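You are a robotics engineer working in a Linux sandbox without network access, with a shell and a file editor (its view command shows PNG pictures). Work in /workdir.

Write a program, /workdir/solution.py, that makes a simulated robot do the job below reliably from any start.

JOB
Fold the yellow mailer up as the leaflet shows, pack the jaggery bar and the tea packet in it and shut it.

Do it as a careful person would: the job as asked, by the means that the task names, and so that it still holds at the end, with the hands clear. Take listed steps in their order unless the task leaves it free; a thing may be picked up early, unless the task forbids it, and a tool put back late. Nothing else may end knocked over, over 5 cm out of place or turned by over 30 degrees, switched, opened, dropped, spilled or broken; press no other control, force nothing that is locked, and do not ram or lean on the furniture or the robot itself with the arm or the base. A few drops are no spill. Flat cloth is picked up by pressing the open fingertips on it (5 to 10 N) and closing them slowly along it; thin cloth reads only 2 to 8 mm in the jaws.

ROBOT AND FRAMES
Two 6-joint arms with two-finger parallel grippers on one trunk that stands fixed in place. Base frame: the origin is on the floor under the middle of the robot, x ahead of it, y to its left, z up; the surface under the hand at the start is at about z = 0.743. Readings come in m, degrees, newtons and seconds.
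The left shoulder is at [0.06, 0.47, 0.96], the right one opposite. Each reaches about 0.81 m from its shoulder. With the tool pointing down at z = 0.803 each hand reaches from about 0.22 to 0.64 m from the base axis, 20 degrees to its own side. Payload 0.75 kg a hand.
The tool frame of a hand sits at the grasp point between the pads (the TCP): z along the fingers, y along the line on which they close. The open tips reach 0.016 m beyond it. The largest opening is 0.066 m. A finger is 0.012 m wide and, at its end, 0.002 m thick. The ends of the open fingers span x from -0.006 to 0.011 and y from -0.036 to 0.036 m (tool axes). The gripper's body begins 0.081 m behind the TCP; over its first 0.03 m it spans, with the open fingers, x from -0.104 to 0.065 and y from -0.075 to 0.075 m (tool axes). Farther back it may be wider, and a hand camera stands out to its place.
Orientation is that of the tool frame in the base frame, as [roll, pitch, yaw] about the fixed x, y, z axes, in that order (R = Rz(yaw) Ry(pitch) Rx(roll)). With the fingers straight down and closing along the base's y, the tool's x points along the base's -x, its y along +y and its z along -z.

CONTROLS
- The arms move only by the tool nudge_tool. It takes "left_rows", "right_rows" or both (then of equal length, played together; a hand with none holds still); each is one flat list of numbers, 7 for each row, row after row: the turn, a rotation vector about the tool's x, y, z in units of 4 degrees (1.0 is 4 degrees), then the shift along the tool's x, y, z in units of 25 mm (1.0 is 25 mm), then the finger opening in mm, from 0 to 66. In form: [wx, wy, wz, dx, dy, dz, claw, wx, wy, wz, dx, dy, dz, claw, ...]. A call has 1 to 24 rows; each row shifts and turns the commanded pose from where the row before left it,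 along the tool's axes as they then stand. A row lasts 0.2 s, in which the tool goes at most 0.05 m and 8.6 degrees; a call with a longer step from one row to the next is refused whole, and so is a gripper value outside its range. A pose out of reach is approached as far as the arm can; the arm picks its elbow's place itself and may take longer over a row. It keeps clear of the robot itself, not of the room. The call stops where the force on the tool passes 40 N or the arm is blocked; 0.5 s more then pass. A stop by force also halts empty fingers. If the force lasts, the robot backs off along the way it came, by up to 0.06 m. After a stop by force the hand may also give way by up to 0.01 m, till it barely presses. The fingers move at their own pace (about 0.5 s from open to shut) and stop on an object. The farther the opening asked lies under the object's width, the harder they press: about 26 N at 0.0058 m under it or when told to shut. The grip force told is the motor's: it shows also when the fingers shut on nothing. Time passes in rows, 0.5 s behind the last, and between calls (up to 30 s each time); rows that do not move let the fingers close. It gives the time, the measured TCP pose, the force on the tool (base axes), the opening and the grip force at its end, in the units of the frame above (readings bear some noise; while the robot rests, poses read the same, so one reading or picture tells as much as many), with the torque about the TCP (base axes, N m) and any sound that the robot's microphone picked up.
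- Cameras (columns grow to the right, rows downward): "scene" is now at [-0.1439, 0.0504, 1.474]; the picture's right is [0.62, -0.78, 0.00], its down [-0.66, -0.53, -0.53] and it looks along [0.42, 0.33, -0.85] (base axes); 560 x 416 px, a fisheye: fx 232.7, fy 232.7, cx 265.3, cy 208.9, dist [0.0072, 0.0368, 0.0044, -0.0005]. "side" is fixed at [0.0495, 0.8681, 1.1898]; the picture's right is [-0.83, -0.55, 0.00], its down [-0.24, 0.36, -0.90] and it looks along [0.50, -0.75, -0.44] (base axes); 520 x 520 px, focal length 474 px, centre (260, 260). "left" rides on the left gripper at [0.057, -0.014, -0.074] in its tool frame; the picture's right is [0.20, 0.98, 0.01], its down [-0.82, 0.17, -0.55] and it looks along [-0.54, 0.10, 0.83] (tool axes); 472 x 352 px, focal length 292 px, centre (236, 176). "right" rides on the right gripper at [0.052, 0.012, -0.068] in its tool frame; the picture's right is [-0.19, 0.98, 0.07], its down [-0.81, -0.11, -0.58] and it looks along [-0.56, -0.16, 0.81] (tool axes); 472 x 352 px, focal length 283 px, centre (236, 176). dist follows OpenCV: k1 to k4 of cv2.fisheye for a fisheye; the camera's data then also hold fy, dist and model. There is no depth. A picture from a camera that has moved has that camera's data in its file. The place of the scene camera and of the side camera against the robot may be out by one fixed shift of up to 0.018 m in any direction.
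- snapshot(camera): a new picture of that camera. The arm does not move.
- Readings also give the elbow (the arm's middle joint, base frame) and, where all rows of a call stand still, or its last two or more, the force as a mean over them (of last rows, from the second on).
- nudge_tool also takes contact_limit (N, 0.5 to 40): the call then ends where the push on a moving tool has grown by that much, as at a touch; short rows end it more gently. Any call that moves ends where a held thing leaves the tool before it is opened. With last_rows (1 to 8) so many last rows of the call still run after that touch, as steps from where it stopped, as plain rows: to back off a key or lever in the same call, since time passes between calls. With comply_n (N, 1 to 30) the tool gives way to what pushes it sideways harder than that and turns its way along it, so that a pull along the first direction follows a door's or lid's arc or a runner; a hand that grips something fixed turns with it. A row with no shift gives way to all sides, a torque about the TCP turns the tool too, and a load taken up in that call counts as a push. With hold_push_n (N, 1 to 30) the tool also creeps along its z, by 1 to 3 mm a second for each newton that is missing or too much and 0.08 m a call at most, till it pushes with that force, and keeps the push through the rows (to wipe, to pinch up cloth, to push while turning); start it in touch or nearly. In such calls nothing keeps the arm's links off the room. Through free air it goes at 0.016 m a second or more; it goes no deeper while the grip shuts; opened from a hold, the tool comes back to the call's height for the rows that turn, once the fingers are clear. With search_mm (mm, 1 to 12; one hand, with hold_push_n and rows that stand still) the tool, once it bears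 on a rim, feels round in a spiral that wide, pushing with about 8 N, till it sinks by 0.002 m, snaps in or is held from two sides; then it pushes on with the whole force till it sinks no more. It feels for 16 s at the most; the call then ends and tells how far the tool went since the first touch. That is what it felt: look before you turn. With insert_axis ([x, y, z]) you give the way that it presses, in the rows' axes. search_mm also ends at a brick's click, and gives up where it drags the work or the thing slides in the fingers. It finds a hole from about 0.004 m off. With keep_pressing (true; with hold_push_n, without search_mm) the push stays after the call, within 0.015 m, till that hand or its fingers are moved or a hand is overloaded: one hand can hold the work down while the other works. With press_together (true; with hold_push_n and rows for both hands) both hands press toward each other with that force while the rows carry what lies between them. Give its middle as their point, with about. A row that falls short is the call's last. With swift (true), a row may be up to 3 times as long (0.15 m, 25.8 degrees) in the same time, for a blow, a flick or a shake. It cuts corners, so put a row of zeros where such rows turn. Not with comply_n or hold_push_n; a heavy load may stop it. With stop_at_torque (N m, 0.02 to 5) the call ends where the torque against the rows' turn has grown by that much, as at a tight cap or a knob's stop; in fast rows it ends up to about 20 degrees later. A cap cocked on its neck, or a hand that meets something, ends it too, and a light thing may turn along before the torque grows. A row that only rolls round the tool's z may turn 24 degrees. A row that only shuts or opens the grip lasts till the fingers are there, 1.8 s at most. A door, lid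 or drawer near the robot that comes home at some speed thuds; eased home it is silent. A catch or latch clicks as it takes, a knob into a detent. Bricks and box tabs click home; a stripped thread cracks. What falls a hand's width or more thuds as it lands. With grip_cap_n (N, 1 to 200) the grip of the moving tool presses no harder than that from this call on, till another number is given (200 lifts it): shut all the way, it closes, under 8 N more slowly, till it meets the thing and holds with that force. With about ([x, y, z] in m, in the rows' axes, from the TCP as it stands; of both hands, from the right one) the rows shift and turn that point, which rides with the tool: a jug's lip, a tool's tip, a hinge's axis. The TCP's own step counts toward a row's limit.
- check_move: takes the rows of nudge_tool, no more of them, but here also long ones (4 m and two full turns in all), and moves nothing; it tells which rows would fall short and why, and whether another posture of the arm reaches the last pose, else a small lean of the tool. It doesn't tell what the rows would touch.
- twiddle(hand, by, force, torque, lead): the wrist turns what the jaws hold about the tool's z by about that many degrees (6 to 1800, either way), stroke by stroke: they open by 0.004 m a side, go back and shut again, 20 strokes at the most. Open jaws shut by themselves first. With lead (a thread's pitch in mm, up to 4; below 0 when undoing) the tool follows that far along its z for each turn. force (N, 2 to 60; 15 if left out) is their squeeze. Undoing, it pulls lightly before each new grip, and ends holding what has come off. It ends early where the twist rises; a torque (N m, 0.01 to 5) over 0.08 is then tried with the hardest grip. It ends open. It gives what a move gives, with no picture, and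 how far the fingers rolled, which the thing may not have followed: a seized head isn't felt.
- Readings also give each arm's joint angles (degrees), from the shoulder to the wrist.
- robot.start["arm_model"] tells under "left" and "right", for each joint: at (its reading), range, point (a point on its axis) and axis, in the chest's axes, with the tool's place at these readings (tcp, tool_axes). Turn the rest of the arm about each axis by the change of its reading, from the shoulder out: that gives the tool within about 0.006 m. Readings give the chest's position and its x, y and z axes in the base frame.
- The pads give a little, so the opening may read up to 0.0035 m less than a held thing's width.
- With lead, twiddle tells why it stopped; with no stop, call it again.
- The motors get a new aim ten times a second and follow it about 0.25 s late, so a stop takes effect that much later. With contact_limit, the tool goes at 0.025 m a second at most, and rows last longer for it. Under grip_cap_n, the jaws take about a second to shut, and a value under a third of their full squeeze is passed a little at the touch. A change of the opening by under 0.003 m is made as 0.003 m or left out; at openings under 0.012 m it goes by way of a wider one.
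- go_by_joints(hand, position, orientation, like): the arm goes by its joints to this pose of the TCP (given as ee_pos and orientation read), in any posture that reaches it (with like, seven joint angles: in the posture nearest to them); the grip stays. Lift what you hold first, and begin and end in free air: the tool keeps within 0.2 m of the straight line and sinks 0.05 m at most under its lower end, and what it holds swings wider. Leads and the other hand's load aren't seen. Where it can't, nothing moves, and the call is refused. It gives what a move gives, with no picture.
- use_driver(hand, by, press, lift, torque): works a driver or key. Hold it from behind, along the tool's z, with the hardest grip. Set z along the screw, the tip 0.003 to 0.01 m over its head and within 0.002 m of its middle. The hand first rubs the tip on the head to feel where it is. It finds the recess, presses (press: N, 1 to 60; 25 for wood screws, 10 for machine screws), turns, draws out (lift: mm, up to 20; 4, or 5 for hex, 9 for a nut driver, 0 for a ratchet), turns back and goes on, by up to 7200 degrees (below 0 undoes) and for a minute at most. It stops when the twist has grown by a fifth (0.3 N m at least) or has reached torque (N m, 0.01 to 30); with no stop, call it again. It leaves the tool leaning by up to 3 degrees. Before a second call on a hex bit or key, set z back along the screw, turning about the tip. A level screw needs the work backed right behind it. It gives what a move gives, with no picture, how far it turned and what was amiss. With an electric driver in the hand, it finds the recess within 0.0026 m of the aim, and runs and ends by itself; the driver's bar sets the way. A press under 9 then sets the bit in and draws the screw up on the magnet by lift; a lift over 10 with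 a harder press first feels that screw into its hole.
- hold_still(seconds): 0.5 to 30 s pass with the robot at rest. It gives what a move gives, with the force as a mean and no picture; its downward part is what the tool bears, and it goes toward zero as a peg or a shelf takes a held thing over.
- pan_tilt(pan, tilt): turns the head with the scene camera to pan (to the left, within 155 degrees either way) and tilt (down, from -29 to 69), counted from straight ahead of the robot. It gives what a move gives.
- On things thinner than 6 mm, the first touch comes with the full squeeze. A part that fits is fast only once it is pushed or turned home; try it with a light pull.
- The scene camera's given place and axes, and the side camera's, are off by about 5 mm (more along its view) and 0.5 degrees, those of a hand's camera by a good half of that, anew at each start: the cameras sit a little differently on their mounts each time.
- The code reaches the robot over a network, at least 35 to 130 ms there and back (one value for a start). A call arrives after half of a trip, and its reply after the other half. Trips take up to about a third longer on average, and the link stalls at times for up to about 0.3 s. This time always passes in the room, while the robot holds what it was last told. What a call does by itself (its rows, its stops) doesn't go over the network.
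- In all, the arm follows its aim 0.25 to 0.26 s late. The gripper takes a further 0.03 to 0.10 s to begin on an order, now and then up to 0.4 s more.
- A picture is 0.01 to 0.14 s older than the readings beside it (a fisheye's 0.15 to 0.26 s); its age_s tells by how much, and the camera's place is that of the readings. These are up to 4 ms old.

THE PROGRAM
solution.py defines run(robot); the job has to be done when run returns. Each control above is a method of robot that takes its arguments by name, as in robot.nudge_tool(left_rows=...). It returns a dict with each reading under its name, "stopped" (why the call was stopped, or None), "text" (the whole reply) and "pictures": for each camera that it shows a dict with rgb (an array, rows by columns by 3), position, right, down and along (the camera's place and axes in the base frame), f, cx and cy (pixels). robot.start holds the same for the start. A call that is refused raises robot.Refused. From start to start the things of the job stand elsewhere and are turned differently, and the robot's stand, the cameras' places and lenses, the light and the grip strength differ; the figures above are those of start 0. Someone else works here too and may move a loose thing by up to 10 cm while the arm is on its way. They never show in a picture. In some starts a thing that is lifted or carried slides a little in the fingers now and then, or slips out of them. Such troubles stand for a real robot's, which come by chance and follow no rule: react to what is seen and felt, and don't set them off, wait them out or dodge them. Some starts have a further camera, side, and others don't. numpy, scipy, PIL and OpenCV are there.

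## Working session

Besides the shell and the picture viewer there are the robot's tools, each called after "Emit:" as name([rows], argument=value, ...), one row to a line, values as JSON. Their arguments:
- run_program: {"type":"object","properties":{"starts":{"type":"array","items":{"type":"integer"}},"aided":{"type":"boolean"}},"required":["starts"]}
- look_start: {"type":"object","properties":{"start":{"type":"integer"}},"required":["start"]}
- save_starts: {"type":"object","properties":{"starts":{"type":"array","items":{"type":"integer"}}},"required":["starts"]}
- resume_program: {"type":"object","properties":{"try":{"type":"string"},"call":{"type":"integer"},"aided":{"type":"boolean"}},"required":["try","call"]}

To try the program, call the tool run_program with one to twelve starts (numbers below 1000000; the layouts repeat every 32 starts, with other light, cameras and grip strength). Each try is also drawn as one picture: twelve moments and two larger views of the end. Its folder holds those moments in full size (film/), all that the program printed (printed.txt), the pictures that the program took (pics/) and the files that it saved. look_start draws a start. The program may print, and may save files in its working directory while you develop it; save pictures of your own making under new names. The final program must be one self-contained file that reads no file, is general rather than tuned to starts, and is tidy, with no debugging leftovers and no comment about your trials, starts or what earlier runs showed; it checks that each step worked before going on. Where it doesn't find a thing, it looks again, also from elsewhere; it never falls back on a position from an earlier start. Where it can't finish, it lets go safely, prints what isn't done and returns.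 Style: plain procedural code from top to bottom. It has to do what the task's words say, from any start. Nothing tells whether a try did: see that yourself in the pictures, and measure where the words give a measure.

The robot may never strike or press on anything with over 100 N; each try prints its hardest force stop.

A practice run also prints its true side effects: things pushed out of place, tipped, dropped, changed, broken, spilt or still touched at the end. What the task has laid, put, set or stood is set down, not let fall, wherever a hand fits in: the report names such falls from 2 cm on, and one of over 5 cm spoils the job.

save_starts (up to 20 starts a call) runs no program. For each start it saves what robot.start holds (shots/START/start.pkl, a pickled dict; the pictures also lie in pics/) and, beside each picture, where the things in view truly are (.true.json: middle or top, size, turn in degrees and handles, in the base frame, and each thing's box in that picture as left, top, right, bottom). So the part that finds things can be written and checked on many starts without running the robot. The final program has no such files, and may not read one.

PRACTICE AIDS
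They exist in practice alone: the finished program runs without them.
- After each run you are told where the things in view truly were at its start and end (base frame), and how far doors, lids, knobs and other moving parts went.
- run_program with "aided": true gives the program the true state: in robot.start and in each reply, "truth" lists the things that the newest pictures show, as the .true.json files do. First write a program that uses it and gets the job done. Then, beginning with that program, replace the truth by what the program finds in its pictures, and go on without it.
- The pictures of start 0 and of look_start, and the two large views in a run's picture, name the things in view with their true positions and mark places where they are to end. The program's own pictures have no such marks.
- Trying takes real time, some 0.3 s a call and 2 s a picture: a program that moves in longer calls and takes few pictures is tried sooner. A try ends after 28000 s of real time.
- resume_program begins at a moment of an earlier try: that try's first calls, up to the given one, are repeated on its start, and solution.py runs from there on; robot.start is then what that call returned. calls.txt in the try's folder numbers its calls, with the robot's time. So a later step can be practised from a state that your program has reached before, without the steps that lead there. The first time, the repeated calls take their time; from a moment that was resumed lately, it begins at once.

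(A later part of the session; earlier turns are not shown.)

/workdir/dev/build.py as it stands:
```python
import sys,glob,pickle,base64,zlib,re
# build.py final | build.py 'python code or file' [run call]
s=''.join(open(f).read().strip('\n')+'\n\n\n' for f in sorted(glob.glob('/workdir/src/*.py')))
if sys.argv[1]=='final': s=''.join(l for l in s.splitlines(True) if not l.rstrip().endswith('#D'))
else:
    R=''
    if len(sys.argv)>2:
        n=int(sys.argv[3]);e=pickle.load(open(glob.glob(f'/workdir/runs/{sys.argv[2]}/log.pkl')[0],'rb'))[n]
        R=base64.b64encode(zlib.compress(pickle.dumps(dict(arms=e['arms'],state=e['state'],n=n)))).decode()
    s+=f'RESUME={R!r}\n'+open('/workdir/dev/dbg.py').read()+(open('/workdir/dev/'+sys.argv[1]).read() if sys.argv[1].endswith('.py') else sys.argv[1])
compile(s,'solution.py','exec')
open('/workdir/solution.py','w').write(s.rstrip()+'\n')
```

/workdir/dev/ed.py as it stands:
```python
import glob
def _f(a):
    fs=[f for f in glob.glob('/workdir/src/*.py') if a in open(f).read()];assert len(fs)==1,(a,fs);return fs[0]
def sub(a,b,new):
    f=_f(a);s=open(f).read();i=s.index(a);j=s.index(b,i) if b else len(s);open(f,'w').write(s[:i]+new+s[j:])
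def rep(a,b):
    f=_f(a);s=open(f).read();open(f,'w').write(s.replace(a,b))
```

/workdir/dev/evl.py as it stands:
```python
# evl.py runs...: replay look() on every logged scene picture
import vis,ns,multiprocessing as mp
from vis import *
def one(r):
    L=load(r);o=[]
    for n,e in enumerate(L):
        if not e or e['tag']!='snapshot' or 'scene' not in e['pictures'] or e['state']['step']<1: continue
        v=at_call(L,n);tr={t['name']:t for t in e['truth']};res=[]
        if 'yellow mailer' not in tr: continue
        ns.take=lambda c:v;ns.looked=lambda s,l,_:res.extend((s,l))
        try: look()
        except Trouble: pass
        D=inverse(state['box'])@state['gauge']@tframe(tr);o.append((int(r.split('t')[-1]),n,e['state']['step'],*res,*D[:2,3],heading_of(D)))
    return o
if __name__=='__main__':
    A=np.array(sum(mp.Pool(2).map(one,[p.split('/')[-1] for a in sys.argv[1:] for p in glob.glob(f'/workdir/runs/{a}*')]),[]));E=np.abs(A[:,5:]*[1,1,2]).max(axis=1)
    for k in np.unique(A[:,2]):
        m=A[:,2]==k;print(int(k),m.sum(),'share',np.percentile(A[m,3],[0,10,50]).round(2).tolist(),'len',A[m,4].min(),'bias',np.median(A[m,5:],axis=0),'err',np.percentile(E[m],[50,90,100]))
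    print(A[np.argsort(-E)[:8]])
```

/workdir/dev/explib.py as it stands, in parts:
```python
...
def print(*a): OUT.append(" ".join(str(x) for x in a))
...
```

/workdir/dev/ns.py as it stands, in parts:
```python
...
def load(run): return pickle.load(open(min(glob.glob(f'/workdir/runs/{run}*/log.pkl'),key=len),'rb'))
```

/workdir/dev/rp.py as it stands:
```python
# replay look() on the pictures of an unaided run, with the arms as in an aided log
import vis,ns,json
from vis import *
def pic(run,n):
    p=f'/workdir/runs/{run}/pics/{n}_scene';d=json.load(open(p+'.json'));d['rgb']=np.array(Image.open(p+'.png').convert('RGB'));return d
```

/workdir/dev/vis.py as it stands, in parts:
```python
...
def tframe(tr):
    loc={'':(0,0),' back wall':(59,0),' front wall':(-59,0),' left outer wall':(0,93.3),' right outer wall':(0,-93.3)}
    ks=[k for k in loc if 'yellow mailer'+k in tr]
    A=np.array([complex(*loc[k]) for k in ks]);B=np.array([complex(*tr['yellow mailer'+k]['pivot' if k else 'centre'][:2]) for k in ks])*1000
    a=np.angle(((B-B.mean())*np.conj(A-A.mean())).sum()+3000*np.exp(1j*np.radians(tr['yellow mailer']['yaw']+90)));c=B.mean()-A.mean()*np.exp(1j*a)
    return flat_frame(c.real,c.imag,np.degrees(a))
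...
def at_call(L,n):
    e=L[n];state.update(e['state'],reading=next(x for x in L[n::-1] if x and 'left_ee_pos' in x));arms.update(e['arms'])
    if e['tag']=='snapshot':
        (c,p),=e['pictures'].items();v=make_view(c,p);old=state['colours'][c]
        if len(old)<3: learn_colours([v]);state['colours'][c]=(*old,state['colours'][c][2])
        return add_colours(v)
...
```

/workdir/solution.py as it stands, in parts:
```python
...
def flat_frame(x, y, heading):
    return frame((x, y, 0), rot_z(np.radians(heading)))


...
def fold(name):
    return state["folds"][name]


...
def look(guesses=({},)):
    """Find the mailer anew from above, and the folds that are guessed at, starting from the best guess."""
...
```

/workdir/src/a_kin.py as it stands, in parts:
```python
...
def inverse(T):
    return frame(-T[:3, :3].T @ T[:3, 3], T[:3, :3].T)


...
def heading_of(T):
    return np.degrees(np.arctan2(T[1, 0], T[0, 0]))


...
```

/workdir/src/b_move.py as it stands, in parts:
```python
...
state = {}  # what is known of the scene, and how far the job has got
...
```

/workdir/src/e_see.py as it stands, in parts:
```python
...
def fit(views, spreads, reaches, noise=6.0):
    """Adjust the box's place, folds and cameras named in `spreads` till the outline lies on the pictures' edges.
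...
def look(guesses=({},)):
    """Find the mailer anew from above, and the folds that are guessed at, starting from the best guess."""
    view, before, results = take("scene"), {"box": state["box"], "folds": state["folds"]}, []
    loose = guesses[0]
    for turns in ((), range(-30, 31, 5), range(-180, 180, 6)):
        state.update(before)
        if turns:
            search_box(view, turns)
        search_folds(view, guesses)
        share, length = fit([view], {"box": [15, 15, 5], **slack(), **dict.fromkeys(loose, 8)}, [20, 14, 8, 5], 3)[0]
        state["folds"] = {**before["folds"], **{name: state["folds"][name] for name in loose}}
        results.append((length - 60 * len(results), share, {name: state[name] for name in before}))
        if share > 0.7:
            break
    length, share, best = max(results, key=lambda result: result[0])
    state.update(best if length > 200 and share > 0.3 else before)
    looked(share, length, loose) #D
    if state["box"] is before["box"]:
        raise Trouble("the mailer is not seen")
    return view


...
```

```bash
cd /workdir/dev && grep -c "turned / 600" ../src/e_see.py; python3 evl.py 072 068_start17 068_start18 2>&1 | tail -16; python3 - <<'E'
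from ed import *
s=open('/workdir/src/e_see.py').read()
if 'turned / 600' not in s:
    rep('''        results.append((length - 60 * len(results), share, {name: state[name] for name in before}))
''','''        turned = abs(heading_of(inverse(before["box"]) @ state["box"]))
        results.append((length * (1 - turned / 600) - 60 * len(results), share, {name: state[name] for name in before}))
''')
    rep('''    """Find the mailer anew from above, and the folds that are guessed at, starting from the best guess."""
''','''    """Find the mailer anew from above, and the folds that are guessed at, starting from the best guess.
    A box looks much the same either way round, so the more it seems to have turned, the better it has to fit."""
''')
E
grep -n "def heading_of" -A3 ../src/*.py; grep -n "^def turned\|^turned" ../src/*.py; python3 rp2.py | grep heading; python3 evl.py 072 068_start17 068_start18 2>&1 | tail -16
```

```text
0
1 122 share [0.79, 0.85, 0.93] len 475.0 bias [-0.1 -0.  -0. ] err [0.7 1.4 2.2]
2 67 share [0.67, 0.76, 0.86] len 455.0 bias [-1.  -0.5  0. ] err [1.1 1.7 2.5]
3 65 share [0.73, 0.77, 0.86] len 825.0 bias [ 0.4 -0.2 -0. ] err [1.1 2.6 4.8]
4 69 share [0.82, 0.84, 0.88] len 950.0 bias [-0.6 -0.6  0.1] err [1.1 1.9 2.3]
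5 62 share [0.76, 0.81, 0.85] len 1000.0 bias [-0.6 -1.   0.4] err [1.7 2.3 2.8]
6 80 share [0.75, 0.79, 0.83] len 860.0 bias [-0.  -0.4 -0.4] err [1.4 2.3 2.8]
7 48 share [0.7, 0.76, 0.81] len 945.0 bias [ 0.5  0.2 -0.2] err [1.5 1.9 2.3]
[[  10.   244.     3.     0.8  915.     4.8    0.9   -1.5]
 [  24.   258.     3.     0.8  945.     3.6    0.6   -0.8]
 [ 254.   218.     3.     0.7  895.     3.     0.3   -0.5]
 [ 254.   216.     3.     0.8 1395.     2.8   -0.3   -0.2]
 [ 254.   464.     6.     0.8 1760.    -0.6   -1.1   -1.4]
 [ 254.   428.     5.     0.8 1470.    -0.    -0.6    1.4]
 [ 254.   451.     6.     0.8 1770.    -0.6   -1.3   -1.4]
 [ 178.   245.     3.     0.8  995.     2.7    0.2   -1.1]]
../src/a_kin.py:112:def heading_of(T):
../src/a_kin.py-113-    return np.degrees(np.arctan2(T[1, 0], T[0, 0]))
../src/a_kin.py-114-
../src/a_kin.py-115-
lid 82 heading 90 margin 25.0
lid 84 heading 90 margin 25.0
lid 86 heading 90 margin 25.0
lid 88 heading 90 margin 25.0
1 122 share [0.79, 0.85, 0.93] len 474.838792506053 bias [-0.1 -0.  -0. ] err [0.7 1.4 2.2]
2 67 share [0.67, 0.76, 0.86] len 454.74019072757176 bias [-1.  -0.5  0. ] err [1.1 1.7 2.5]
3 65 share [0.73, 0.77, 0.86] len 824.8289772114294 bias [ 0.4 -0.2 -0. ] err [1.1 2.6 4.8]
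4 69 share [0.82, 0.84, 0.88] len 949.1188178864649 bias [-0.6 -0.6  0.1] err [1.1 1.9 2.3]
5 62 share [0.76, 0.81, 0.85] len 998.8585146626567 bias [-0.6 -1.   0.4] err [1.7 2.3 2.8]
6 80 share [0.75, 0.79, 0.83] len 859.6744829890711 bias [-0.  -0.4 -0.4] err [1.4 2.3 2.8]
7 48 share [0.7, 0.76, 0.81] len 944.2096434797711 bias [ 0.5  0.2 -0.2] err [1.5 1.9 2.3]
[[  10.   244.     3.     0.8  913.6    4.8    0.9   -1.5]
 [  24.   258.     3.     0.8  944.4    3.6    0.6   -0.8]
 [ 254.   218.     3.     0.7  894.7    3.     0.3   -0.5]
 [ 254.   216.     3.     0.8 1393.3    2.8   -0.3   -0.2]
 [ 254.   464.     6.     0.8 1759.9   -0.6   -1.1   -1.4]
 [ 254.   428.     5.     0.8 1469.3   -0.    -0.6    1.4]
 [ 254.   451.     6.     0.8 1769.7   -0.6   -1.3   -1.4]
 [ 178.   245.     3.     0.8  993.9    2.7    0.2   -1.1]]
```

```bash
cd /workdir/dev && cat > evl2.py <<'E'
import vis,ns,multiprocessing as mp
from vis import *
def one(r):
    L=load(r);o=[];rng=np.random.default_rng(1)
    for n,e in list(enumerate(L)):
        if not e or e['tag']!='snapshot' or 'scene' not in e['pictures'] or e['state']['step']<1 or rng.random()<.4: continue
        v=at_call(L,n);tr={t['name']:t for t in e['truth']}
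        if 'yellow mailer' not in tr: continue
        ns.take=lambda c:v;ns.looked=lambda *a:None
        a=rng.choice([0,25,-60,90,180]);state['box']=state['box']@flat_frame(*rng.uniform(-70,70,2),a)
        try: look()
        except Trouble: pass
        D=inverse(state['box'])@state['gauge']@tframe(tr);o.append((int(r.split('t')[-1]),n,e['state']['step'],a,fold('lid'),*D[:2,3],heading_of(D)))
    return o
if __name__=='__main__':
    A=np.array(sum(mp.Pool(2).map(one,[p.split('/')[-1] for a in sys.argv[1:] for p in glob.glob(f'/workdir/runs/{a}*')]),[]));E=np.abs(A[:,5:]*[1,1,2]).max(axis=1)
    print(len(A),(E>8).sum());print(A[E>8])
E
timeout 550 python3 evl2.py 072 068_start17 2>&1 | tail -20; cd .. && python3 dev/build.py final && awk 'length>120' solution.py; grep -c '#D' solution.py; cp -r src bak/src_074; cp solution.py bak/solution_074.py
```

```text
201 3
[[  10.   408.     5.   180.    -0.9    0.7    0.8  178.9]
 [  24.   131.     1.   180.     0.     1.     0.9 -179.9]
 [  24.   321.     3.     0.     0.     1.3    8.3   -0.4]]
0
```

Emit:
run_program(starts=[546241,528003,215238,475975,118955,26383,270704,434802,820916,898937,29850,611224])

```text
start 546241: the program ran to its end; ended at 908 s after 466 calls; force stops 0; side effects: none; picture: runs/074_start546241/film.png
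truly, at the start (base frame, m): yellow mailer middle [0.332, -0.007, 0.744], turned -81.0 degrees; jaggery bar middle [0.347, -0.326, 0.756], turned -119.0 degrees; yellow mailer inside top [0.336, -0.007, 0.745], turned -81.0 degrees; tea packet middle [0.431, -0.342, 0.757], turned 80.0 degrees; yellow mailer front wall middle [0.242, -0.021, 0.744], turned to 0.0 degrees (shut 90.0, open 0.0); yellow mailer left front ear middle [0.226, 0.094, 0.744], turned to -0.0 degrees (shut 90.0, open 0.0); yellow mailer right front ear middle [0.261, -0.136, 0.744], turned to -0.0 degrees (shut 90.0, open 0.0); yellow mailer left outer wall middle [0.313, 0.117, 0.744], turned to -0.0 degrees (shut 90.0, open 0.0); yellow mailer back wall middle [0.423, 0.007, 0.744], turned to -0.0 degrees (shut 90.0, open 0.0); yellow mailer right outer wall middle [0.351, -0.132, 0.744], turned to -0.0 degrees (shut 90.0, open 0.0); yellow mailer left wall top middle [0.308, 0.153, 0.744], turned to 0.0 degrees (shut 90.0, open 0.0); yellow mailer right wall top middle [0.357, -0.167, 0.744], turned to 0.0 degrees (shut 90.0, open 0.0); yellow mailer left back ear middle [0.404, 0.121, 0.744], turned to 0.0 degrees (shut 90.0, open 0.0); yellow mailer right back ear middle [0.439, -0.109, 0.744], turned to 0.0 degrees (shut 90.0, open 0.0); yellow mailer left inner wall middle [0.303, 0.188, 0.744], turned to 0.0 degrees (shut 90.0, open 0.0); yellow mailer right inner wall middle [0.362, -0.202, 0.744], turned to 0.0 degrees (shut 90.0, open 0.0)
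truly, at the end (base frame, m): yellow mailer middle [0.362, 0.044, 0.744], turned 0.0 degrees; jaggery bar middle [0.36, 0.06, 0.755], turned 0.0 degrees; yellow mailer inside top [0.362, 0.048, 0.745], turned 0.0 degrees; tea packet middle [0.362, 0.061, 0.774], turned -180.0 degrees; parcel tray middle [0.389, -0.334, 0.749], turned -100.0 degrees; napkin middle [0.509, -0.534, 0.765], its own corners [[0.512, -0.516, 0.743], [0.487, -0.632, 0.751], [0.521, -0.652, 0.743], [0.598, -0.427, 0.743]], 30% lying open; yellow mailer back wall middle [0.362, 0.102, 0.776], turned to 91.2 degrees (shut 90.0, open 0.0); yellow mailer left back ear middle [0.272, 0.076, 0.774], turned to 89.5 degrees (shut 90.0, open 0.0); yellow mailer right back ear middle [0.452, 0.076, 0.774], turned to 89.5 degrees (shut 90.0, open 0.0); yellow mailer lid middle [0.362, 0.044, 0.806], turned to 91.1 degrees (shut 90.0, open 0.0)
truly, parts that move: yellow mailer front wall turns from 90 (shut) to 0 (open) degrees: 0 at the start, 0 to 101.8 on the way, 89.2 at the end; yellow mailer left front ear turns from 90 (shut) to 0 (open) degrees: -0 at the start, -0 to 172 on the way, 89.5 at the end; yellow mailer right front ear turns from 90 (shut) to 0 (open) degrees: -0 at the start, -0 to 172 on the way, 89.5 at the end; yellow mailer left outer wall turns from 90 (shut) to 0 (open) degrees: -0 at the start, -0.2 to 90.4 on the way, 89.7 at the end; yellow mailer back wall turns from 90 (shut) to 0 (open) degrees: -0 at the start, -0 to 152 on the way, 91.2 at the end; yellow mailer right outer wall turns from 90 (shut) to 0 (open) degrees: -0 at the start, -0 to 90.4 on the way, 89.7 at the end; yellow mailer left wall top turns from 90 (shut) to 0 (open) degrees: 0 at the start, 0 to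 97.6 on the way, 79.5 at the end; yellow mailer right wall top turns from 90 (shut) to 0 (open) degrees: 0 at the start, -0.5 to 98.1 on the way, 80.1 at the end
The mailer is folded, packed and shut.

start 528003: the program ran to its end; ended at 880 s after 461 calls; force stops 0; side effects: none; picture: runs/074_start528003/film.png
truly, at the start (base frame, m): yellow mailer middle [0.333, 0.062, 0.74], turned -95.0 degrees; jaggery bar middle [0.399, -0.278, 0.753], turned -72.0 degrees; yellow mailer inside top [0.337, 0.062, 0.742], turned -95.0 degrees; tea packet middle [0.31, -0.257, 0.753], turned -109.0 degrees; yellow mailer back wall middle [0.424, 0.055, 0.74], turned to -0.0 degrees (shut 90.0, open 0.0); yellow mailer front wall middle [0.242, 0.07, 0.74], turned to 0.0 degrees (shut 90.0, open 0.0); yellow mailer left outer wall middle [0.344, 0.188, 0.74], turned to -0.0 degrees (shut 90.0, open 0.0); yellow mailer left back ear middle [0.433, 0.171, 0.74], turned to 0.0 degrees (shut 90.0, open 0.0); yellow mailer right outer wall middle [0.322, -0.063, 0.74], turned to -0.0 degrees (shut 90.0, open 0.0); yellow mailer left front ear middle [0.253, 0.186, 0.74], turned to -0.0 degrees (shut 90.0, open 0.0); yellow mailer right back ear middle [0.413, -0.061, 0.74], turned to 0.0 degrees (shut 90.0, open 0.0); yellow mailer left wall top middle [0.347, 0.224, 0.74], turned to 0.0 degrees (shut 90.0, open 0.0); yellow mailer right front ear middle [0.233, -0.046, 0.74], turned to -0.0 degrees (shut 90.0, open 0.0); yellow mailer lid middle [0.514, 0.047, 0.74], turned to -0.0 degrees (shut 90.0, open 0.0); yellow mailer right wall top middle [0.319, -0.099, 0.74], turned to 0.0 degrees (shut 90.0, open 0.0); yellow mailer left inner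 wall middle [0.35, 0.259, 0.74], turned to 0.0 degrees (shut 90.0, open 0.0)
truly, at the end (base frame, m): yellow mailer middle [0.358, 0.044, 0.74], turned -1.0 degrees; jaggery bar middle [0.363, 0.063, 0.752], turned 0.0 degrees; yellow mailer inside top [0.358, 0.048, 0.742], turned -1.0 degrees; tea packet middle [0.357, 0.067, 0.772], turned -2.0 degrees; napkin middle [0.531, -0.459, 0.762], its own corners [[0.532, -0.44, 0.739], [0.519, -0.559, 0.747], [0.555, -0.575, 0.739], [0.609, -0.343, 0.739]], 30% lying open; parcel tray middle [0.355, -0.272, 0.745], turned 71.0 degrees; yellow mailer back wall middle [0.359, 0.103, 0.773], turned to 91.2 degrees (shut 90.0, open 0.0); yellow mailer left back ear middle [0.268, 0.077, 0.771], turned to 89.5 degrees (shut 90.0, open 0.0); yellow mailer right back ear middle [0.449, 0.075, 0.771], turned to 89.5 degrees (shut 90.0, open 0.0)
truly, parts that move: yellow mailer back wall turns from 90 (shut) to 0 (open) degrees: -0 at the start, -0 to 152.1 on the way, 91.2 at the end; yellow mailer front wall turns from 90 (shut) to 0 (open) degrees: 0 at the start, 0 to 100.5 on the way, 89.2 at the end; yellow mailer left outer wall turns from 90 (shut) to 0 (open) degrees: -0 at the start, -0.2 to 90.4 on the way, 89.7 at the end; yellow mailer left back ear turns from 90 (shut) to 0 (open) degrees: 0 at the start, -40 to 172 on the way, 89.5 at the end; yellow mailer right outer wall turns from 90 (shut) to 0 (open) degrees: -0 at the start, -0 to 90.4 on the way, 89.7 at the end; yellow mailer left front ear turns from 90 (shut) to 0 (open) degrees: -0 at the start, -0 to 172 on the way, 89.5 at the end; yellow mailer right back ear turns from 90 (shut) to 0 (open) degrees: 0 at the start, -44.5 to 172 on the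 way, 89.5 at the end; yellow mailer left wall top turns from 90 (shut) to 0 (open) degrees: 0 at the start, -0.4 to 91.6 on the way, 79.4 at the end
The mailer is folded, packed and shut.

start 215238: the program ran to its end; ended at 881 s after 464 calls; force stops 0; side effects: none; picture: runs/074_start215238/film.png
truly, at the start (base frame, m): yellow mailer middle [0.334, 0.124, 0.747], turned -73.0 degrees; jaggery bar middle [0.382, -0.214, 0.76], turned 126.0 degrees; yellow mailer inside top [0.338, 0.125, 0.749], turned -73.0 degrees; tea packet middle [0.455, -0.178, 0.76], turned 124.0 degrees; parcel tray middle [0.411, -0.199, 0.752], turned -59.0 degrees; yellow mailer right inner wall middle [0.392, -0.065, 0.747], turned to 0.0 degrees (shut 90.0, open 0.0); yellow mailer right wall top middle [0.381, -0.031, 0.747], turned to 0.0 degrees (shut 90.0, open 0.0); yellow mailer right outer wall middle [0.371, 0.003, 0.747], turned to -0.0 degrees (shut 90.0, open 0.0); yellow mailer right front ear middle [0.282, -0.014, 0.747], turned to -0.0 degrees (shut 90.0, open 0.0); yellow mailer right back ear middle [0.454, 0.039, 0.747], turned to 0.0 degrees (shut 90.0, open 0.0); yellow mailer front wall middle [0.247, 0.097, 0.747], turned to 0.0 degrees (shut 90.0, open 0.0); yellow mailer right lid wing middle [0.539, 0.075, 0.747], turned to 0.0 degrees (shut 90.0, open 0.0); yellow mailer left front ear middle [0.214, 0.208, 0.747], turned to -0.0 degrees (shut 90.0, open 0.0); yellow mailer back wall middle [0.422, 0.151, 0.747], turned to -0.0 degrees (shut 90.0, open 0.0); yellow mailer left outer wall middle [0.297, 0.244, 0.747], turned to -0.0 degrees (shut 90.0, open 0.0); yellow mailer left wall top middle [0.287, 0.278, 0.747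], turned to 0.0 degrees (shut 90.0, open 0.0)
truly, at the end (base frame, m): yellow mailer middle [0.363, 0.051, 0.747], turned 0.0 degrees; jaggery bar middle [0.361, 0.068, 0.759], turned 180.0 degrees; yellow mailer inside top [0.363, 0.055, 0.749], turned 0.0 degrees; tea packet middle [0.364, 0.069, 0.78], turned -180.0 degrees; napkin middle [0.617, -0.414, 0.769], its own corners [[0.616, -0.395, 0.746], [0.616, -0.515, 0.754], [0.654, -0.527, 0.746], [0.681, -0.29, 0.746]], 30% lying open; parcel tray middle [0.411, -0.199, 0.752], turned -59.0 degrees; yellow mailer back wall middle [0.364, 0.109, 0.78], turned to 91.1 degrees (shut 90.0, open 0.0); yellow mailer left back ear middle [0.273, 0.084, 0.778], turned to 89.5 degrees (shut 90.0, open 0.0); yellow mailer right back ear middle [0.453, 0.082, 0.778], turned to 89.5 degrees (shut 90.0, open 0.0); yellow mailer lid middle [0.363, 0.051, 0.81], turned to 91.2 degrees (shut 90.0, open 0.0); yellow mailer left wall top middle [0.273, 0.052, 0.813], turned to 80.5 degrees (shut 90.0, open 0.0)
truly, parts that move: yellow mailer right inner wall turns from 90 (shut) to 0 (open) degrees: 0 at the start, 0 to 110.3 on the way, 98.9 at the end; yellow mailer right wall top turns from 90 (shut) to 0 (open) degrees: 0 at the start, -0.6 to 98 on the way, 80.3 at the end; yellow mailer right outer wall turns from 90 (shut) to 0 (open) degrees: -0 at the start, -0 to 90.4 on the way, 89.6 at the end; yellow mailer right front ear turns from 90 (shut) to 0 (open) degrees: -0 at the start, -0 to 172 on the way, 89.5 at the end; yellow mailer right back ear turns from 90 (shut) to 0 (open) degrees: 0 at the start, -46.1 to 172 on the way, 89.5 at the end; yellow mailer front wall turns from 90 (shut) to 0 (open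) degrees: 0 at the start, 0 to 102.8 on the way, 89.3 at the end; yellow mailer right lid wing turns from 90 (shut) to 0 (open) degrees: 0 at the start, 0 to 172 on the way, 98.2 at the end; yellow mailer left front ear turns from 90 (shut) to 0 (open) degrees: -0 at the start, -0 to 172 on the way, 89.5 at the end
The mailer is folded, packed and shut.

start 475975: the program ran to its end; ended at 918 s after 479 calls; force stops 1, the hardest at 40 N; side effects: none; picture: runs/074_start475975/film.png
truly, at the start (base frame, m): yellow mailer middle [0.369, 0.219, 0.741], turned -48.0 degrees; jaggery bar middle [0.318, -0.203, 0.753], turned 165.0 degrees; yellow mailer inside top [0.372, 0.221, 0.743], turned -48.0 degrees; tea packet middle [0.296, -0.278, 0.754], turned -11.0 degrees; yellow mailer front wall middle [0.302, 0.158, 0.741], turned to 0.0 degrees (shut 90.0, open 0.0); yellow mailer right outer wall middle [0.454, 0.125, 0.741], turned to -0.0 degrees (shut 90.0, open 0.0); yellow mailer right front ear middle [0.38, 0.072, 0.741], turned to -0.0 degrees (shut 90.0, open 0.0); yellow mailer back wall middle [0.437, 0.28, 0.741], turned to -0.0 degrees (shut 90.0, open 0.0); yellow mailer right wall top middle [0.478, 0.098, 0.741], turned to 0.0 degrees (shut 90.0, open 0.0); yellow mailer right back ear middle [0.514, 0.193, 0.741], turned to 0.0 degrees (shut 90.0, open 0.0); parcel tray middle [0.31, -0.227, 0.746], turned -12.0 degrees; yellow mailer right inner wall middle [0.501, 0.072, 0.741], turned to 0.0 degrees (shut 90.0, open 0.0); yellow mailer left outer wall middle [0.285, 0.312, 0.741], turned to -0.0 degrees (shut 90.0, open 0.0); yellow mailer left front ear middle [0.225, 0.245, 0.741], turned to -0.0 degrees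 (shut 90.0, open 0.0); yellow mailer left back ear middle [0.359, 0.365, 0.741], turned to 0.0 degrees (shut 90.0, open 0.0); yellow mailer left wall top middle [0.261, 0.339, 0.741], turned to 0.0 degrees (shut 90.0, open 0.0)
truly, at the end (base frame, m): yellow mailer middle [0.359, 0.055, 0.741], turned 0.0 degrees; jaggery bar middle [0.361, 0.073, 0.752], turned -179.0 degrees; yellow mailer inside top [0.359, 0.059, 0.743], turned 0.0 degrees; tea packet middle [0.362, 0.075, 0.772], turned 0.0 degrees; napkin middle [0.506, -0.411, 0.763], its own corners [[0.509, -0.392, 0.74], [0.484, -0.509, 0.748], [0.518, -0.529, 0.74], [0.595, -0.304, 0.74]], 30% lying open; parcel tray middle [0.31, -0.227, 0.746], turned -12.0 degrees; yellow mailer back wall middle [0.359, 0.114, 0.774], turned to 91.2 degrees (shut 90.0, open 0.0); yellow mailer left back ear middle [0.269, 0.088, 0.772], turned to 89.5 degrees (shut 90.0, open 0.0); yellow mailer right back ear middle [0.449, 0.087, 0.772], turned to 89.5 degrees (shut 90.0, open 0.0); yellow mailer lid middle [0.359, 0.056, 0.804], turned to 91.1 degrees (shut 90.0, open 0.0); yellow mailer left wall top middle [0.269, 0.056, 0.807], turned to 79.6 degrees (shut 90.0, open 0.0)
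truly, parts that move: yellow mailer front wall turns from 90 (shut) to 0 (open) degrees: 0 at the start, 0 to 101.3 on the way, 89.2 at the end; yellow mailer right outer wall turns from 90 (shut) to 0 (open) degrees: -0 at the start, -0 to 90.4 on the way, 89.7 at the end; yellow mailer right front ear turns from 90 (shut) to 0 (open) degrees: -0 at the start, -0 to 172 on the way, 89.5 at the end; yellow mailer back wall turns from 90 (shut) to 0 (open) degrees: -0 at the start, -0 to 152.1 on the way, 91.2 at the end; yellow mailer right wall top turns from 90 (shut) to 0 (open) degrees: 0 at the start, -0.5 to 98 on the way, 80.4 at the end; yellow mailer right back ear turns from 90 (shut) to 0 (open) degrees: 0 at the start, -44.8 to 172 on the way, 89.5 at the end; yellow mailer right inner wall turns from 90 (shut) to 0 (open) degrees: 0 at the start, 0 to 109.6 on the way, 98.9 at the end; yellow mailer left outer wall turns from 90 (shut) to 0 (open) degrees: -0 at the start, -0.2 to 90.4 on the way, 89.7 at the end
Trouble in raising the back wall: stopped in row 3 (left hand): the force on the tool passed its limit at 40 N (the readings are from after the stop); the commanded pose is now the measured one
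The mailer is folded, packed and shut.

start 118955: the program ran to its end; ended at 879 s after 450 calls; force stops 0; side effects: none; picture: runs/074_start118955/film.png
truly, at the start (base frame, m): yellow mailer middle [0.337, 0.105, 0.735], turned -109.0 degrees; jaggery bar middle [0.402, -0.205, 0.747], turned 39.0 degrees; yellow mailer inside top [0.341, 0.104, 0.737], turned -109.0 degrees; tea packet middle [0.438, -0.292, 0.747], turned 54.0 degrees; yellow mailer back wall middle [0.424, 0.075, 0.735], turned to -0.0 degrees (shut 90.0, open 0.0); yellow mailer right outer wall middle [0.297, -0.014, 0.735], turned to -0.0 degrees (shut 90.0, open 0.0); yellow mailer front wall middle [0.251, 0.134, 0.735], turned to 0.0 degrees (shut 90.0, open 0.0); yellow mailer right back ear middle [0.385, -0.034, 0.735], turned to 0.0 degrees (shut 90.0, open 0.0); yellow mailer right wall top middle [0.285, -0.048, 0.735], turned to 0.0 degrees (shut 90.0, open 0.0); yellow mailer right front ear middle [0.214, 0.024, 0.735], turned to -0.0 degrees (shut 90.0, open 0.0); yellow mailer left outer wall middle [0.378, 0.224, 0.735], turned to -0.0 degrees (shut 90.0, open 0.0); yellow mailer left back ear middle [0.46, 0.186, 0.735], turned to 0.0 degrees (shut 90.0, open 0.0); yellow mailer lid middle [0.509, 0.046, 0.735], turned to -0.0 degrees (shut 90.0, open 0.0); yellow mailer right inner wall middle [0.274, -0.082, 0.735], turned to 0.0 degrees (shut 90.0, open 0.0); yellow mailer left front ear middle [0.29, 0.244, 0.735], turned to -0.0 degrees (shut 90.0, open 0.0); yellow mailer left wall top middle [0.39, 0.258, 0.735], turned to 0.0 degrees (shut 90.0, open 0.0)
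truly, at the end (base frame, m): yellow mailer middle [0.357, 0.054, 0.735], turned -2.0 degrees; jaggery bar middle [0.361, 0.069, 0.746], turned 0.0 degrees; yellow mailer inside top [0.357, 0.058, 0.737], turned -2.0 degrees; tea packet middle [0.358, 0.073, 0.765], turned 177.0 degrees; parcel tray middle [0.42, -0.254, 0.74], turned 27.0 degrees; napkin middle [0.621, -0.433, 0.757], its own corners [[0.621, -0.414, 0.734], [0.613, -0.533, 0.742], [0.65, -0.548, 0.734], [0.694, -0.314, 0.734]], 30% lying open; yellow mailer back wall middle [0.359, 0.113, 0.768], turned to 91.2 degrees (shut 90.0, open 0.0); yellow mailer left back ear middle [0.268, 0.09, 0.766], turned to 89.5 degrees (shut 90.0, open 0.0); yellow mailer right back ear middle [0.448, 0.083, 0.766], turned to 89.5 degrees (shut 90.0, open 0.0); yellow mailer left wall top middle [0.266, 0.058, 0.801], turned to 79.6 degrees (shut 90.0, open 0.0); yellow mailer lid middle [0.357, 0.055, 0.798], turned to 91.1 degrees (shut 90.0, open 0.0)
truly, parts that move: yellow mailer back wall turns from 90 (shut) to 0 (open) degrees: -0 at the start, -0 to 152.6 on the way, 91.2 at the end; yellow mailer right outer wall turns from 90 (shut) to 0 (open) degrees: -0 at the start, -0 to 90.4 on the way, 89.7 at the end; yellow mailer front wall turns from 90 (shut) to 0 (open) degrees: 0 at the start, 0 to 102.7 on the way, 89.2 at the end; yellow mailer right back ear turns from 90 (shut) to 0 (open) degrees: 0 at the start, -46.5 to 172 on the way, 89.5 at the end; yellow mailer right wall top turns from 90 (shut) to 0 (open) degrees: 0 at the start, -0.7 to 98 on the way, 80.2 at the end; yellow mailer right front ear turns from 90 (shut) to 0 (open) degrees: -0 at the start, -0 to 172 on the way, 89.5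 at the end; yellow mailer left outer wall turns from 90 (shut) to 0 (open) degrees: -0 at the start, -0.2 to 90.4 on the way, 89.7 at the end; yellow mailer left back ear turns from 90 (shut) to 0 (open) degrees: 0 at the start, -41.3 to 172 on the way, 89.5 at the end
The mailer is folded, packed and shut.

start 26383: the program ran to its end; ended at 927 s after 483 calls; force stops 1, the hardest at 40 N; side effects: none; picture: runs/074_start26383/film.png
truly, at the start (base frame, m): yellow mailer middle [0.371, 0.241, 0.735], turned -92.0 degrees; jaggery bar middle [0.489, -0.216, 0.747], turned 135.0 degrees; yellow mailer inside top [0.375, 0.241, 0.736], turned -92.0 degrees; tea packet middle [0.415, -0.279, 0.748], turned 62.0 degrees; yellow mailer right inner wall middle [0.362, 0.044, 0.735], turned to 0.0 degrees (shut 90.0, open 0.0); yellow mailer right wall top middle [0.364, 0.079, 0.735], turned to 0.0 degrees (shut 90.0, open 0.0); parcel tray middle [0.454, -0.25, 0.739], turned 135.0 degrees; yellow mailer right outer wall middle [0.365, 0.115, 0.735], turned to -0.0 degrees (shut 90.0, open 0.0); yellow mailer right front ear middle [0.276, 0.129, 0.735], turned to -0.0 degrees (shut 90.0, open 0.0); yellow mailer front wall middle [0.28, 0.245, 0.735], turned to 0.0 degrees (shut 90.0, open 0.0); yellow mailer right back ear middle [0.456, 0.121, 0.735], turned to 0.0 degrees (shut 90.0, open 0.0); yellow mailer back wall middle [0.462, 0.237, 0.735], turned to -0.0 degrees (shut 90.0, open 0.0); yellow mailer left front ear middle [0.286, 0.361, 0.735], turned to -0.0 degrees (shut 90.0, open 0.0); yellow mailer right lid wing middle [0.548, 0.127, 0.735], turned to 0.0 degrees (shut 90.0, open 0.0); yellow mailer left outer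 wall middle [0.376, 0.367, 0.735], turned to -0.0 degrees (shut 90.0, open 0.0); yellow mailer left back ear middle [0.466, 0.353, 0.735], turned to 0.0 degrees (shut 90.0, open 0.0)
truly, at the end (base frame, m): yellow mailer middle [0.362, 0.048, 0.735], turned 0.0 degrees; jaggery bar middle [0.365, 0.067, 0.746], turned -180.0 degrees; yellow mailer inside top [0.362, 0.052, 0.736], turned 0.0 degrees; tea packet middle [0.364, 0.069, 0.766], turned -177.0 degrees; parcel tray middle [0.452, -0.252, 0.739], turned 135.0 degrees; yellow mailer back wall middle [0.362, 0.106, 0.767], turned to 91.2 degrees (shut 90.0, open 0.0); napkin middle [0.698, -0.351, 0.756], its own corners [[0.697, -0.333, 0.734], [0.697, -0.452, 0.742], [0.735, -0.464, 0.734], [0.763, -0.228, 0.734]], 30% lying open; yellow mailer left back ear middle [0.272, 0.08, 0.765], turned to 89.5 degrees (shut 90.0, open 0.0); yellow mailer right back ear middle [0.452, 0.08, 0.765], turned to 89.5 degrees (shut 90.0, open 0.0)
truly, parts that move: yellow mailer right inner wall turns from 90 (shut) to 0 (open) degrees: 0 at the start, 0 to 110.2 on the way, 99.4 at the end; yellow mailer right wall top turns from 90 (shut) to 0 (open) degrees: 0 at the start, -0.4 to 98 on the way, 79.8 at the end; yellow mailer right outer wall turns from 90 (shut) to 0 (open) degrees: -0 at the start, -0 to 90.4 on the way, 89.7 at the end; yellow mailer right front ear turns from 90 (shut) to 0 (open) degrees: -0 at the start, -0 to 172 on the way, 89.5 at the end; yellow mailer front wall turns from 90 (shut) to 0 (open) degrees: 0 at the start, 0 to 103.1 on the way, 89.2 at the end; yellow mailer right back ear turns from 90 (shut) to 0 (open) degrees: 0 at the start, -44.7 to 172 on the way, 89.5 at the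 end; yellow mailer back wall turns from 90 (shut) to 0 (open) degrees: -0 at the start, -0 to 152.1 on the way, 91.2 at the end; yellow mailer left front ear turns from 90 (shut) to 0 (open) degrees: -0 at the start, -0 to 172 on the way, 89.5 at the end
Trouble in closing the right side: stopped in row 4 (left hand): the force on the tool passed its limit at 40 N (the readings are from after the stop); the commanded pose is now the measured one
Trouble in packing the jaggery bar and the tea packet: stopped in row 6 (right hand): the held thing left the tool; the commanded pose is now the measured one
The mailer is folded, packed and shut.

start 270704: the program ran to its end; ended at 916 s after 474 calls; force stops 0; side effects: none; picture: runs/074_start270704/film.png
truly, at the start (base frame, m): yellow mailer middle [0.286, 0.027, 0.732], turned -62.0 degrees; jaggery bar middle [0.322, -0.387, 0.744], turned -22.0 degrees; yellow mailer inside top [0.29, 0.029, 0.733], turned -62.0 degrees; tea packet middle [0.382, -0.294, 0.745], turned 151.0 degrees; parcel tray middle [0.35, -0.348, 0.736], turned -24.0 degrees; yellow mailer front wall middle [0.206, -0.015, 0.732], turned to 0.0 degrees (shut 90.0, open 0.0); napkin middle [0.505, -0.523, 0.753], its own corners [[0.507, -0.504, 0.731], [0.487, -0.622, 0.738], [0.522, -0.64, 0.731], [0.589, -0.412, 0.731]], 30% lying open; yellow mailer right outer wall middle [0.345, -0.084, 0.732], turned to -0.0 degrees (shut 90.0, open 0.0); yellow mailer back wall middle [0.368, 0.07, 0.732], turned to -0.0 degrees (shut 90.0, open 0.0); yellow mailer right front ear middle [0.26, -0.117, 0.732], turned to -0.0 degrees (shut 90.0, open 0.0); yellow mailer right back ear middle [0.42, -0.034, 0.732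], turned to 0.0 degrees (shut 90.0, open 0.0); yellow mailer right wall top middle [0.361, -0.116, 0.732], turned to 0.0 degrees (shut 90.0, open 0.0); yellow mailer left outer wall middle [0.228, 0.139, 0.732], turned to -0.0 degrees (shut 90.0, open 0.0); yellow mailer left front ear middle [0.153, 0.089, 0.732], turned to -0.0 degrees (shut 90.0, open 0.0); yellow mailer right inner wall middle [0.378, -0.147, 0.732], turned to 0.0 degrees (shut 90.0, open 0.0); yellow mailer left back ear middle [0.313, 0.172, 0.732], turned to 0.0 degrees (shut 90.0, open 0.0)
truly, at the end (base frame, m): yellow mailer middle [0.359, 0.057, 0.732], turned -2.0 degrees; jaggery bar middle [0.359, 0.072, 0.743], turned -180.0 degrees; yellow mailer inside top [0.359, 0.061, 0.733], turned -2.0 degrees; tea packet middle [0.359, 0.074, 0.764], turned 179.0 degrees; parcel tray middle [0.35, -0.348, 0.736], turned -24.0 degrees; napkin middle [0.505, -0.523, 0.753], its own corners [[0.507, -0.504, 0.731], [0.487, -0.622, 0.738], [0.522, -0.64, 0.731], [0.589, -0.412, 0.731]], 30% lying open; yellow mailer back wall middle [0.361, 0.115, 0.764], turned to 91.0 degrees (shut 90.0, open 0.0); yellow mailer left back ear middle [0.27, 0.092, 0.762], turned to 89.5 degrees (shut 90.0, open 0.0); yellow mailer left wall top middle [0.269, 0.06, 0.797], turned to 80.5 degrees (shut 90.0, open 0.0); yellow mailer right back ear middle [0.45, 0.085, 0.762], turned to 89.5 degrees (shut 90.0, open 0.0); yellow mailer lid middle [0.359, 0.057, 0.794], turned to 91.3 degrees (shut 90.0, open 0.0); yellow mailer left lid wing middle [0.283, 0.06, 0.771], turned to 103.2 degrees (shut 90.0, open 0.0); yellow mailer left inner wall middle [0.273, 0.06, 0.766], turned to 98.8 degrees (shut 90.0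, open 0.0)
truly, parts that move: yellow mailer front wall turns from 90 (shut) to 0 (open) degrees: 0 at the start, 0 to 102.6 on the way, 89.4 at the end; yellow mailer right outer wall turns from 90 (shut) to 0 (open) degrees: -0 at the start, -0 to 90.4 on the way, 89.6 at the end; yellow mailer back wall turns from 90 (shut) to 0 (open) degrees: -0 at the start, -0 to 152 on the way, 91 at the end; yellow mailer right front ear turns from 90 (shut) to 0 (open) degrees: -0 at the start, -0 to 172 on the way, 89.5 at the end; yellow mailer right back ear turns from 90 (shut) to 0 (open) degrees: 0 at the start, -44.2 to 172 on the way, 89.5 at the end; yellow mailer right wall top turns from 90 (shut) to 0 (open) degrees: 0 at the start, -0.6 to 98.1 on the way, 80.7 at the end; yellow mailer left outer wall turns from 90 (shut) to 0 (open) degrees: -0 at the start, -0.2 to 90.4 on the way, 89.6 at the end; yellow mailer left front ear turns from 90 (shut) to 0 (open) degrees: -0 at the start, -0 to 172 on the way, 89.5 at the end
The mailer is folded, packed and shut.

start 434802: the program ran to its end; ended at 908 s after 475 calls; force stops 0; side effects: none; picture: runs/074_start434802/film.png
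truly, at the start (base frame, m): yellow mailer middle [0.366, 0.247, 0.732], turned -89.0 degrees; jaggery bar middle [0.367, -0.158, 0.745], turned -45.0 degrees; yellow mailer inside top [0.37, 0.247, 0.734], turned -89.0 degrees; tea packet middle [0.351, -0.247, 0.745], turned 173.0 degrees; yellow mailer front wall middle [0.274, 0.245, 0.732], turned to 0.0 degrees (shut 90.0, open 0.0); yellow mailer right outer wall middle [0.368, 0.121, 0.732], turned to -0.0 degrees (shut 90.0, open 0.0); yellow mailer back wall middle [0.457, 0.248, 0.732], turned to -0.0 degrees (shut 90.0, open 0.0); yellow mailer right front ear middle [0.278, 0.129, 0.732], turned to -0.0 degrees (shut 90.0, open 0.0); yellow mailer right back ear middle [0.458, 0.132, 0.732], turned to 0.0 degrees (shut 90.0, open 0.0); yellow mailer right wall top middle [0.369, 0.085, 0.732], turned to 0.0 degrees (shut 90.0, open 0.0); yellow mailer left outer wall middle [0.363, 0.373, 0.732], turned to -0.0 degrees (shut 90.0, open 0.0); yellow mailer left front ear middle [0.273, 0.361, 0.732], turned to -0.0 degrees (shut 90.0, open 0.0); yellow mailer right inner wall middle [0.369, 0.049, 0.732], turned to 0.0 degrees (shut 90.0, open 0.0); yellow mailer left back ear middle [0.453, 0.364, 0.732], turned to 0.0 degrees (shut 90.0, open 0.0); yellow mailer left wall top middle [0.362, 0.408, 0.732], turned to 0.0 degrees (shut 90.0, open 0.0); yellow mailer lid middle [0.547, 0.25, 0.732], turned to -0.0 degrees (shut 90.0, open 0.0)
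truly, at the end (base frame, m): yellow mailer middle [0.361, 0.057, 0.732], turned -2.0 degrees; jaggery bar middle [0.359, 0.071, 0.744], turned -180.0 degrees; yellow mailer inside top [0.362, 0.061, 0.734], turned -2.0 degrees; tea packet middle [0.366, 0.077, 0.765], turned -180.0 degrees; parcel tray middle [0.359, -0.203, 0.737], turned -10.0 degrees; napkin middle [0.621, -0.346, 0.754], its own corners [[0.621, -0.328, 0.731], [0.615, -0.447, 0.739], [0.653, -0.461, 0.731], [0.692, -0.226, 0.731]], 30% lying open; yellow mailer back wall middle [0.363, 0.115, 0.765], turned to 91.0 degrees (shut 90.0, open 0.0); yellow mailer left back ear middle [0.272, 0.091, 0.763], turned to 89.5 degrees (shut 90.0, open 0.0); yellow mailer right back ear middle [0.452, 0.086, 0.763], turned to 89.5 degrees (shut 90.0, open 0.0); yellow mailer left wall top middle [0.271, 0.059, 0.798], turned to 80.2 degrees (shut 90.0, open 0.0); yellow mailer lid middle [0.361, 0.057, 0.795], turned to 91.3 degrees (shut 90.0, open 0.0); yellow mailer left lid wing middle [0.285, 0.06, 0.771], turned to 103.2 degrees (shut 90.0, open 0.0)
truly, parts that move: yellow mailer front wall turns from 90 (shut) to 0 (open) degrees: 0 at the start, 0 to 103.6 on the way, 89.4 at the end; yellow mailer right outer wall turns from 90 (shut) to 0 (open) degrees: -0 at the start, -0.1 to 90.4 on the way, 89.6 at the end; yellow mailer back wall turns from 90 (shut) to 0 (open) degrees: -0 at the start, -0 to 152.3 on the way, 91 at the end; yellow mailer right front ear turns from 90 (shut) to 0 (open) degrees: -0 at the start, -0 to 172 on the way, 89.5 at the end; yellow mailer right back ear turns from 90 (shut) to 0 (open) degrees: 0 at the start, -45.3 to 172 on the way, 89.5 at the end; yellow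 mailer right wall top turns from 90 (shut) to 0 (open) degrees: 0 at the start, -0.1 to 97.9 on the way, 80.8 at the end; yellow mailer left outer wall turns from 90 (shut) to 0 (open) degrees: -0 at the start, -0 to 90.4 on the way, 89.7 at the end; yellow mailer left front ear turns from 90 (shut) to 0 (open) degrees: -0 at the start, -0 to 172 on the way, 89.5 at the end
Trouble in raising the front wall: the finger slid off the card's edge
The mailer is folded, packed and shut.

start 820916: the program ran to its end; ended at 950 s after 501 calls; force stops 0; side effects: none; picture: runs/074_start820916/film.png
truly, at the start (base frame, m): yellow mailer middle [0.344, 0.024, 0.747], turned -95.0 degrees; jaggery bar middle [0.394, -0.294, 0.759], turned 180.0 degrees; yellow mailer inside top [0.348, 0.024, 0.748], turned -95.0 degrees; tea packet middle [0.391, -0.382, 0.759], turned -1.0 degrees; yellow mailer back wall middle [0.435, 0.017, 0.747], turned to -0.0 degrees (shut 90.0, open 0.0); yellow mailer right outer wall middle [0.334, -0.102, 0.747], turned to -0.0 degrees (shut 90.0, open 0.0); yellow mailer front wall middle [0.253, 0.031, 0.747], turned to 0.0 degrees (shut 90.0, open 0.0); yellow mailer right back ear middle [0.425, -0.099, 0.747], turned to 0.0 degrees (shut 90.0, open 0.0); yellow mailer right front ear middle [0.245, -0.085, 0.747], turned to -0.0 degrees (shut 90.0, open 0.0); yellow mailer right wall top middle [0.331, -0.137, 0.747], turned to 0.0 degrees (shut 90.0, open 0.0); yellow mailer left outer wall middle [0.354, 0.15, 0.747], turned to -0.0 degrees (shut 90.0, open 0.0); parcel tray middle [0.395, -0.356, 0.752], turned 179.0 degrees; yellow mailer left back ear middle [0.443, 0.133, 0.747], turned to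 0.0 degrees (shut 90.0, open 0.0); yellow mailer lid middle [0.525, 0.009, 0.747], turned to -0.0 degrees (shut 90.0, open 0.0); yellow mailer left front ear middle [0.263, 0.147, 0.747], turned to -0.0 degrees (shut 90.0, open 0.0); yellow mailer right inner wall middle [0.328, -0.173, 0.747], turned to 0.0 degrees (shut 90.0, open 0.0)
truly, at the end (base frame, m): yellow mailer middle [0.361, 0.051, 0.747], turned 0.0 degrees; jaggery bar middle [0.359, 0.068, 0.758], turned 178.0 degrees; yellow mailer inside top [0.361, 0.055, 0.748], turned 0.0 degrees; tea packet middle [0.365, 0.069, 0.777], turned 0.0 degrees; parcel tray middle [0.394, -0.36, 0.752], turned 180.0 degrees; napkin middle [0.607, -0.52, 0.768], its own corners [[0.608, -0.502, 0.746], [0.595, -0.62, 0.754], [0.632, -0.637, 0.746], [0.684, -0.404, 0.746]], 30% lying open; yellow mailer back wall middle [0.362, 0.109, 0.78], turned to 91.2 degrees (shut 90.0, open 0.0); yellow mailer left back ear middle [0.271, 0.084, 0.778], turned to 89.5 degrees (shut 90.0, open 0.0); yellow mailer right back ear middle [0.451, 0.082, 0.778], turned to 89.5 degrees (shut 90.0, open 0.0); yellow mailer lid middle [0.361, 0.051, 0.81], turned to 91.1 degrees (shut 90.0, open 0.0); yellow mailer left wall top middle [0.271, 0.052, 0.813], turned to 80.1 degrees (shut 90.0, open 0.0)
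truly, parts that move: yellow mailer back wall turns from 90 (shut) to 0 (open) degrees: -0 at the start, -0 to 152.4 on the way, 91.2 at the end; yellow mailer right outer wall turns from 90 (shut) to 0 (open) degrees: -0 at the start, -0 to 90.4 on the way, 89.7 at the end; yellow mailer front wall turns from 90 (shut) to 0 (open) degrees: 0 at the start, 0 to 103 on the way, 89.2 at the end; yellow mailer right back ear turns from 90 (shut) to 0 (open) degrees: 0 at the start, -45.7 to 172 on the way, 89.5 at the end; yellow mailer right front ear turns from 90 (shut) to 0 (open) degrees: -0 at the start, -0 to 172 on the way, 89.5 at the end; yellow mailer right wall top turns from 90 (shut) to 0 (open) degrees: 0 at the start, -0.6 to 98.1 on the way, 79.9 at the end; yellow mailer left outer wall turns from 90 (shut) to 0 (open) degrees: -0 at the start, -0.2 to 90.4 on the way, 89.7 at the end; yellow mailer left back ear turns from 90 (shut) to 0 (open) degrees: 0 at the start, -40.5 to 172 on the way, 89.5 at the end
Trouble in packing the jaggery bar and the tea packet: the jaggery bar slipped out
Trouble in packing the jaggery bar and the tea packet: the tea packet slipped out
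The mailer is folded, packed and shut.

start 898937: the program ran to its end; ended at 879 s after 449 calls; force stops 0; side effects: none; picture: runs/074_start898937/film.png
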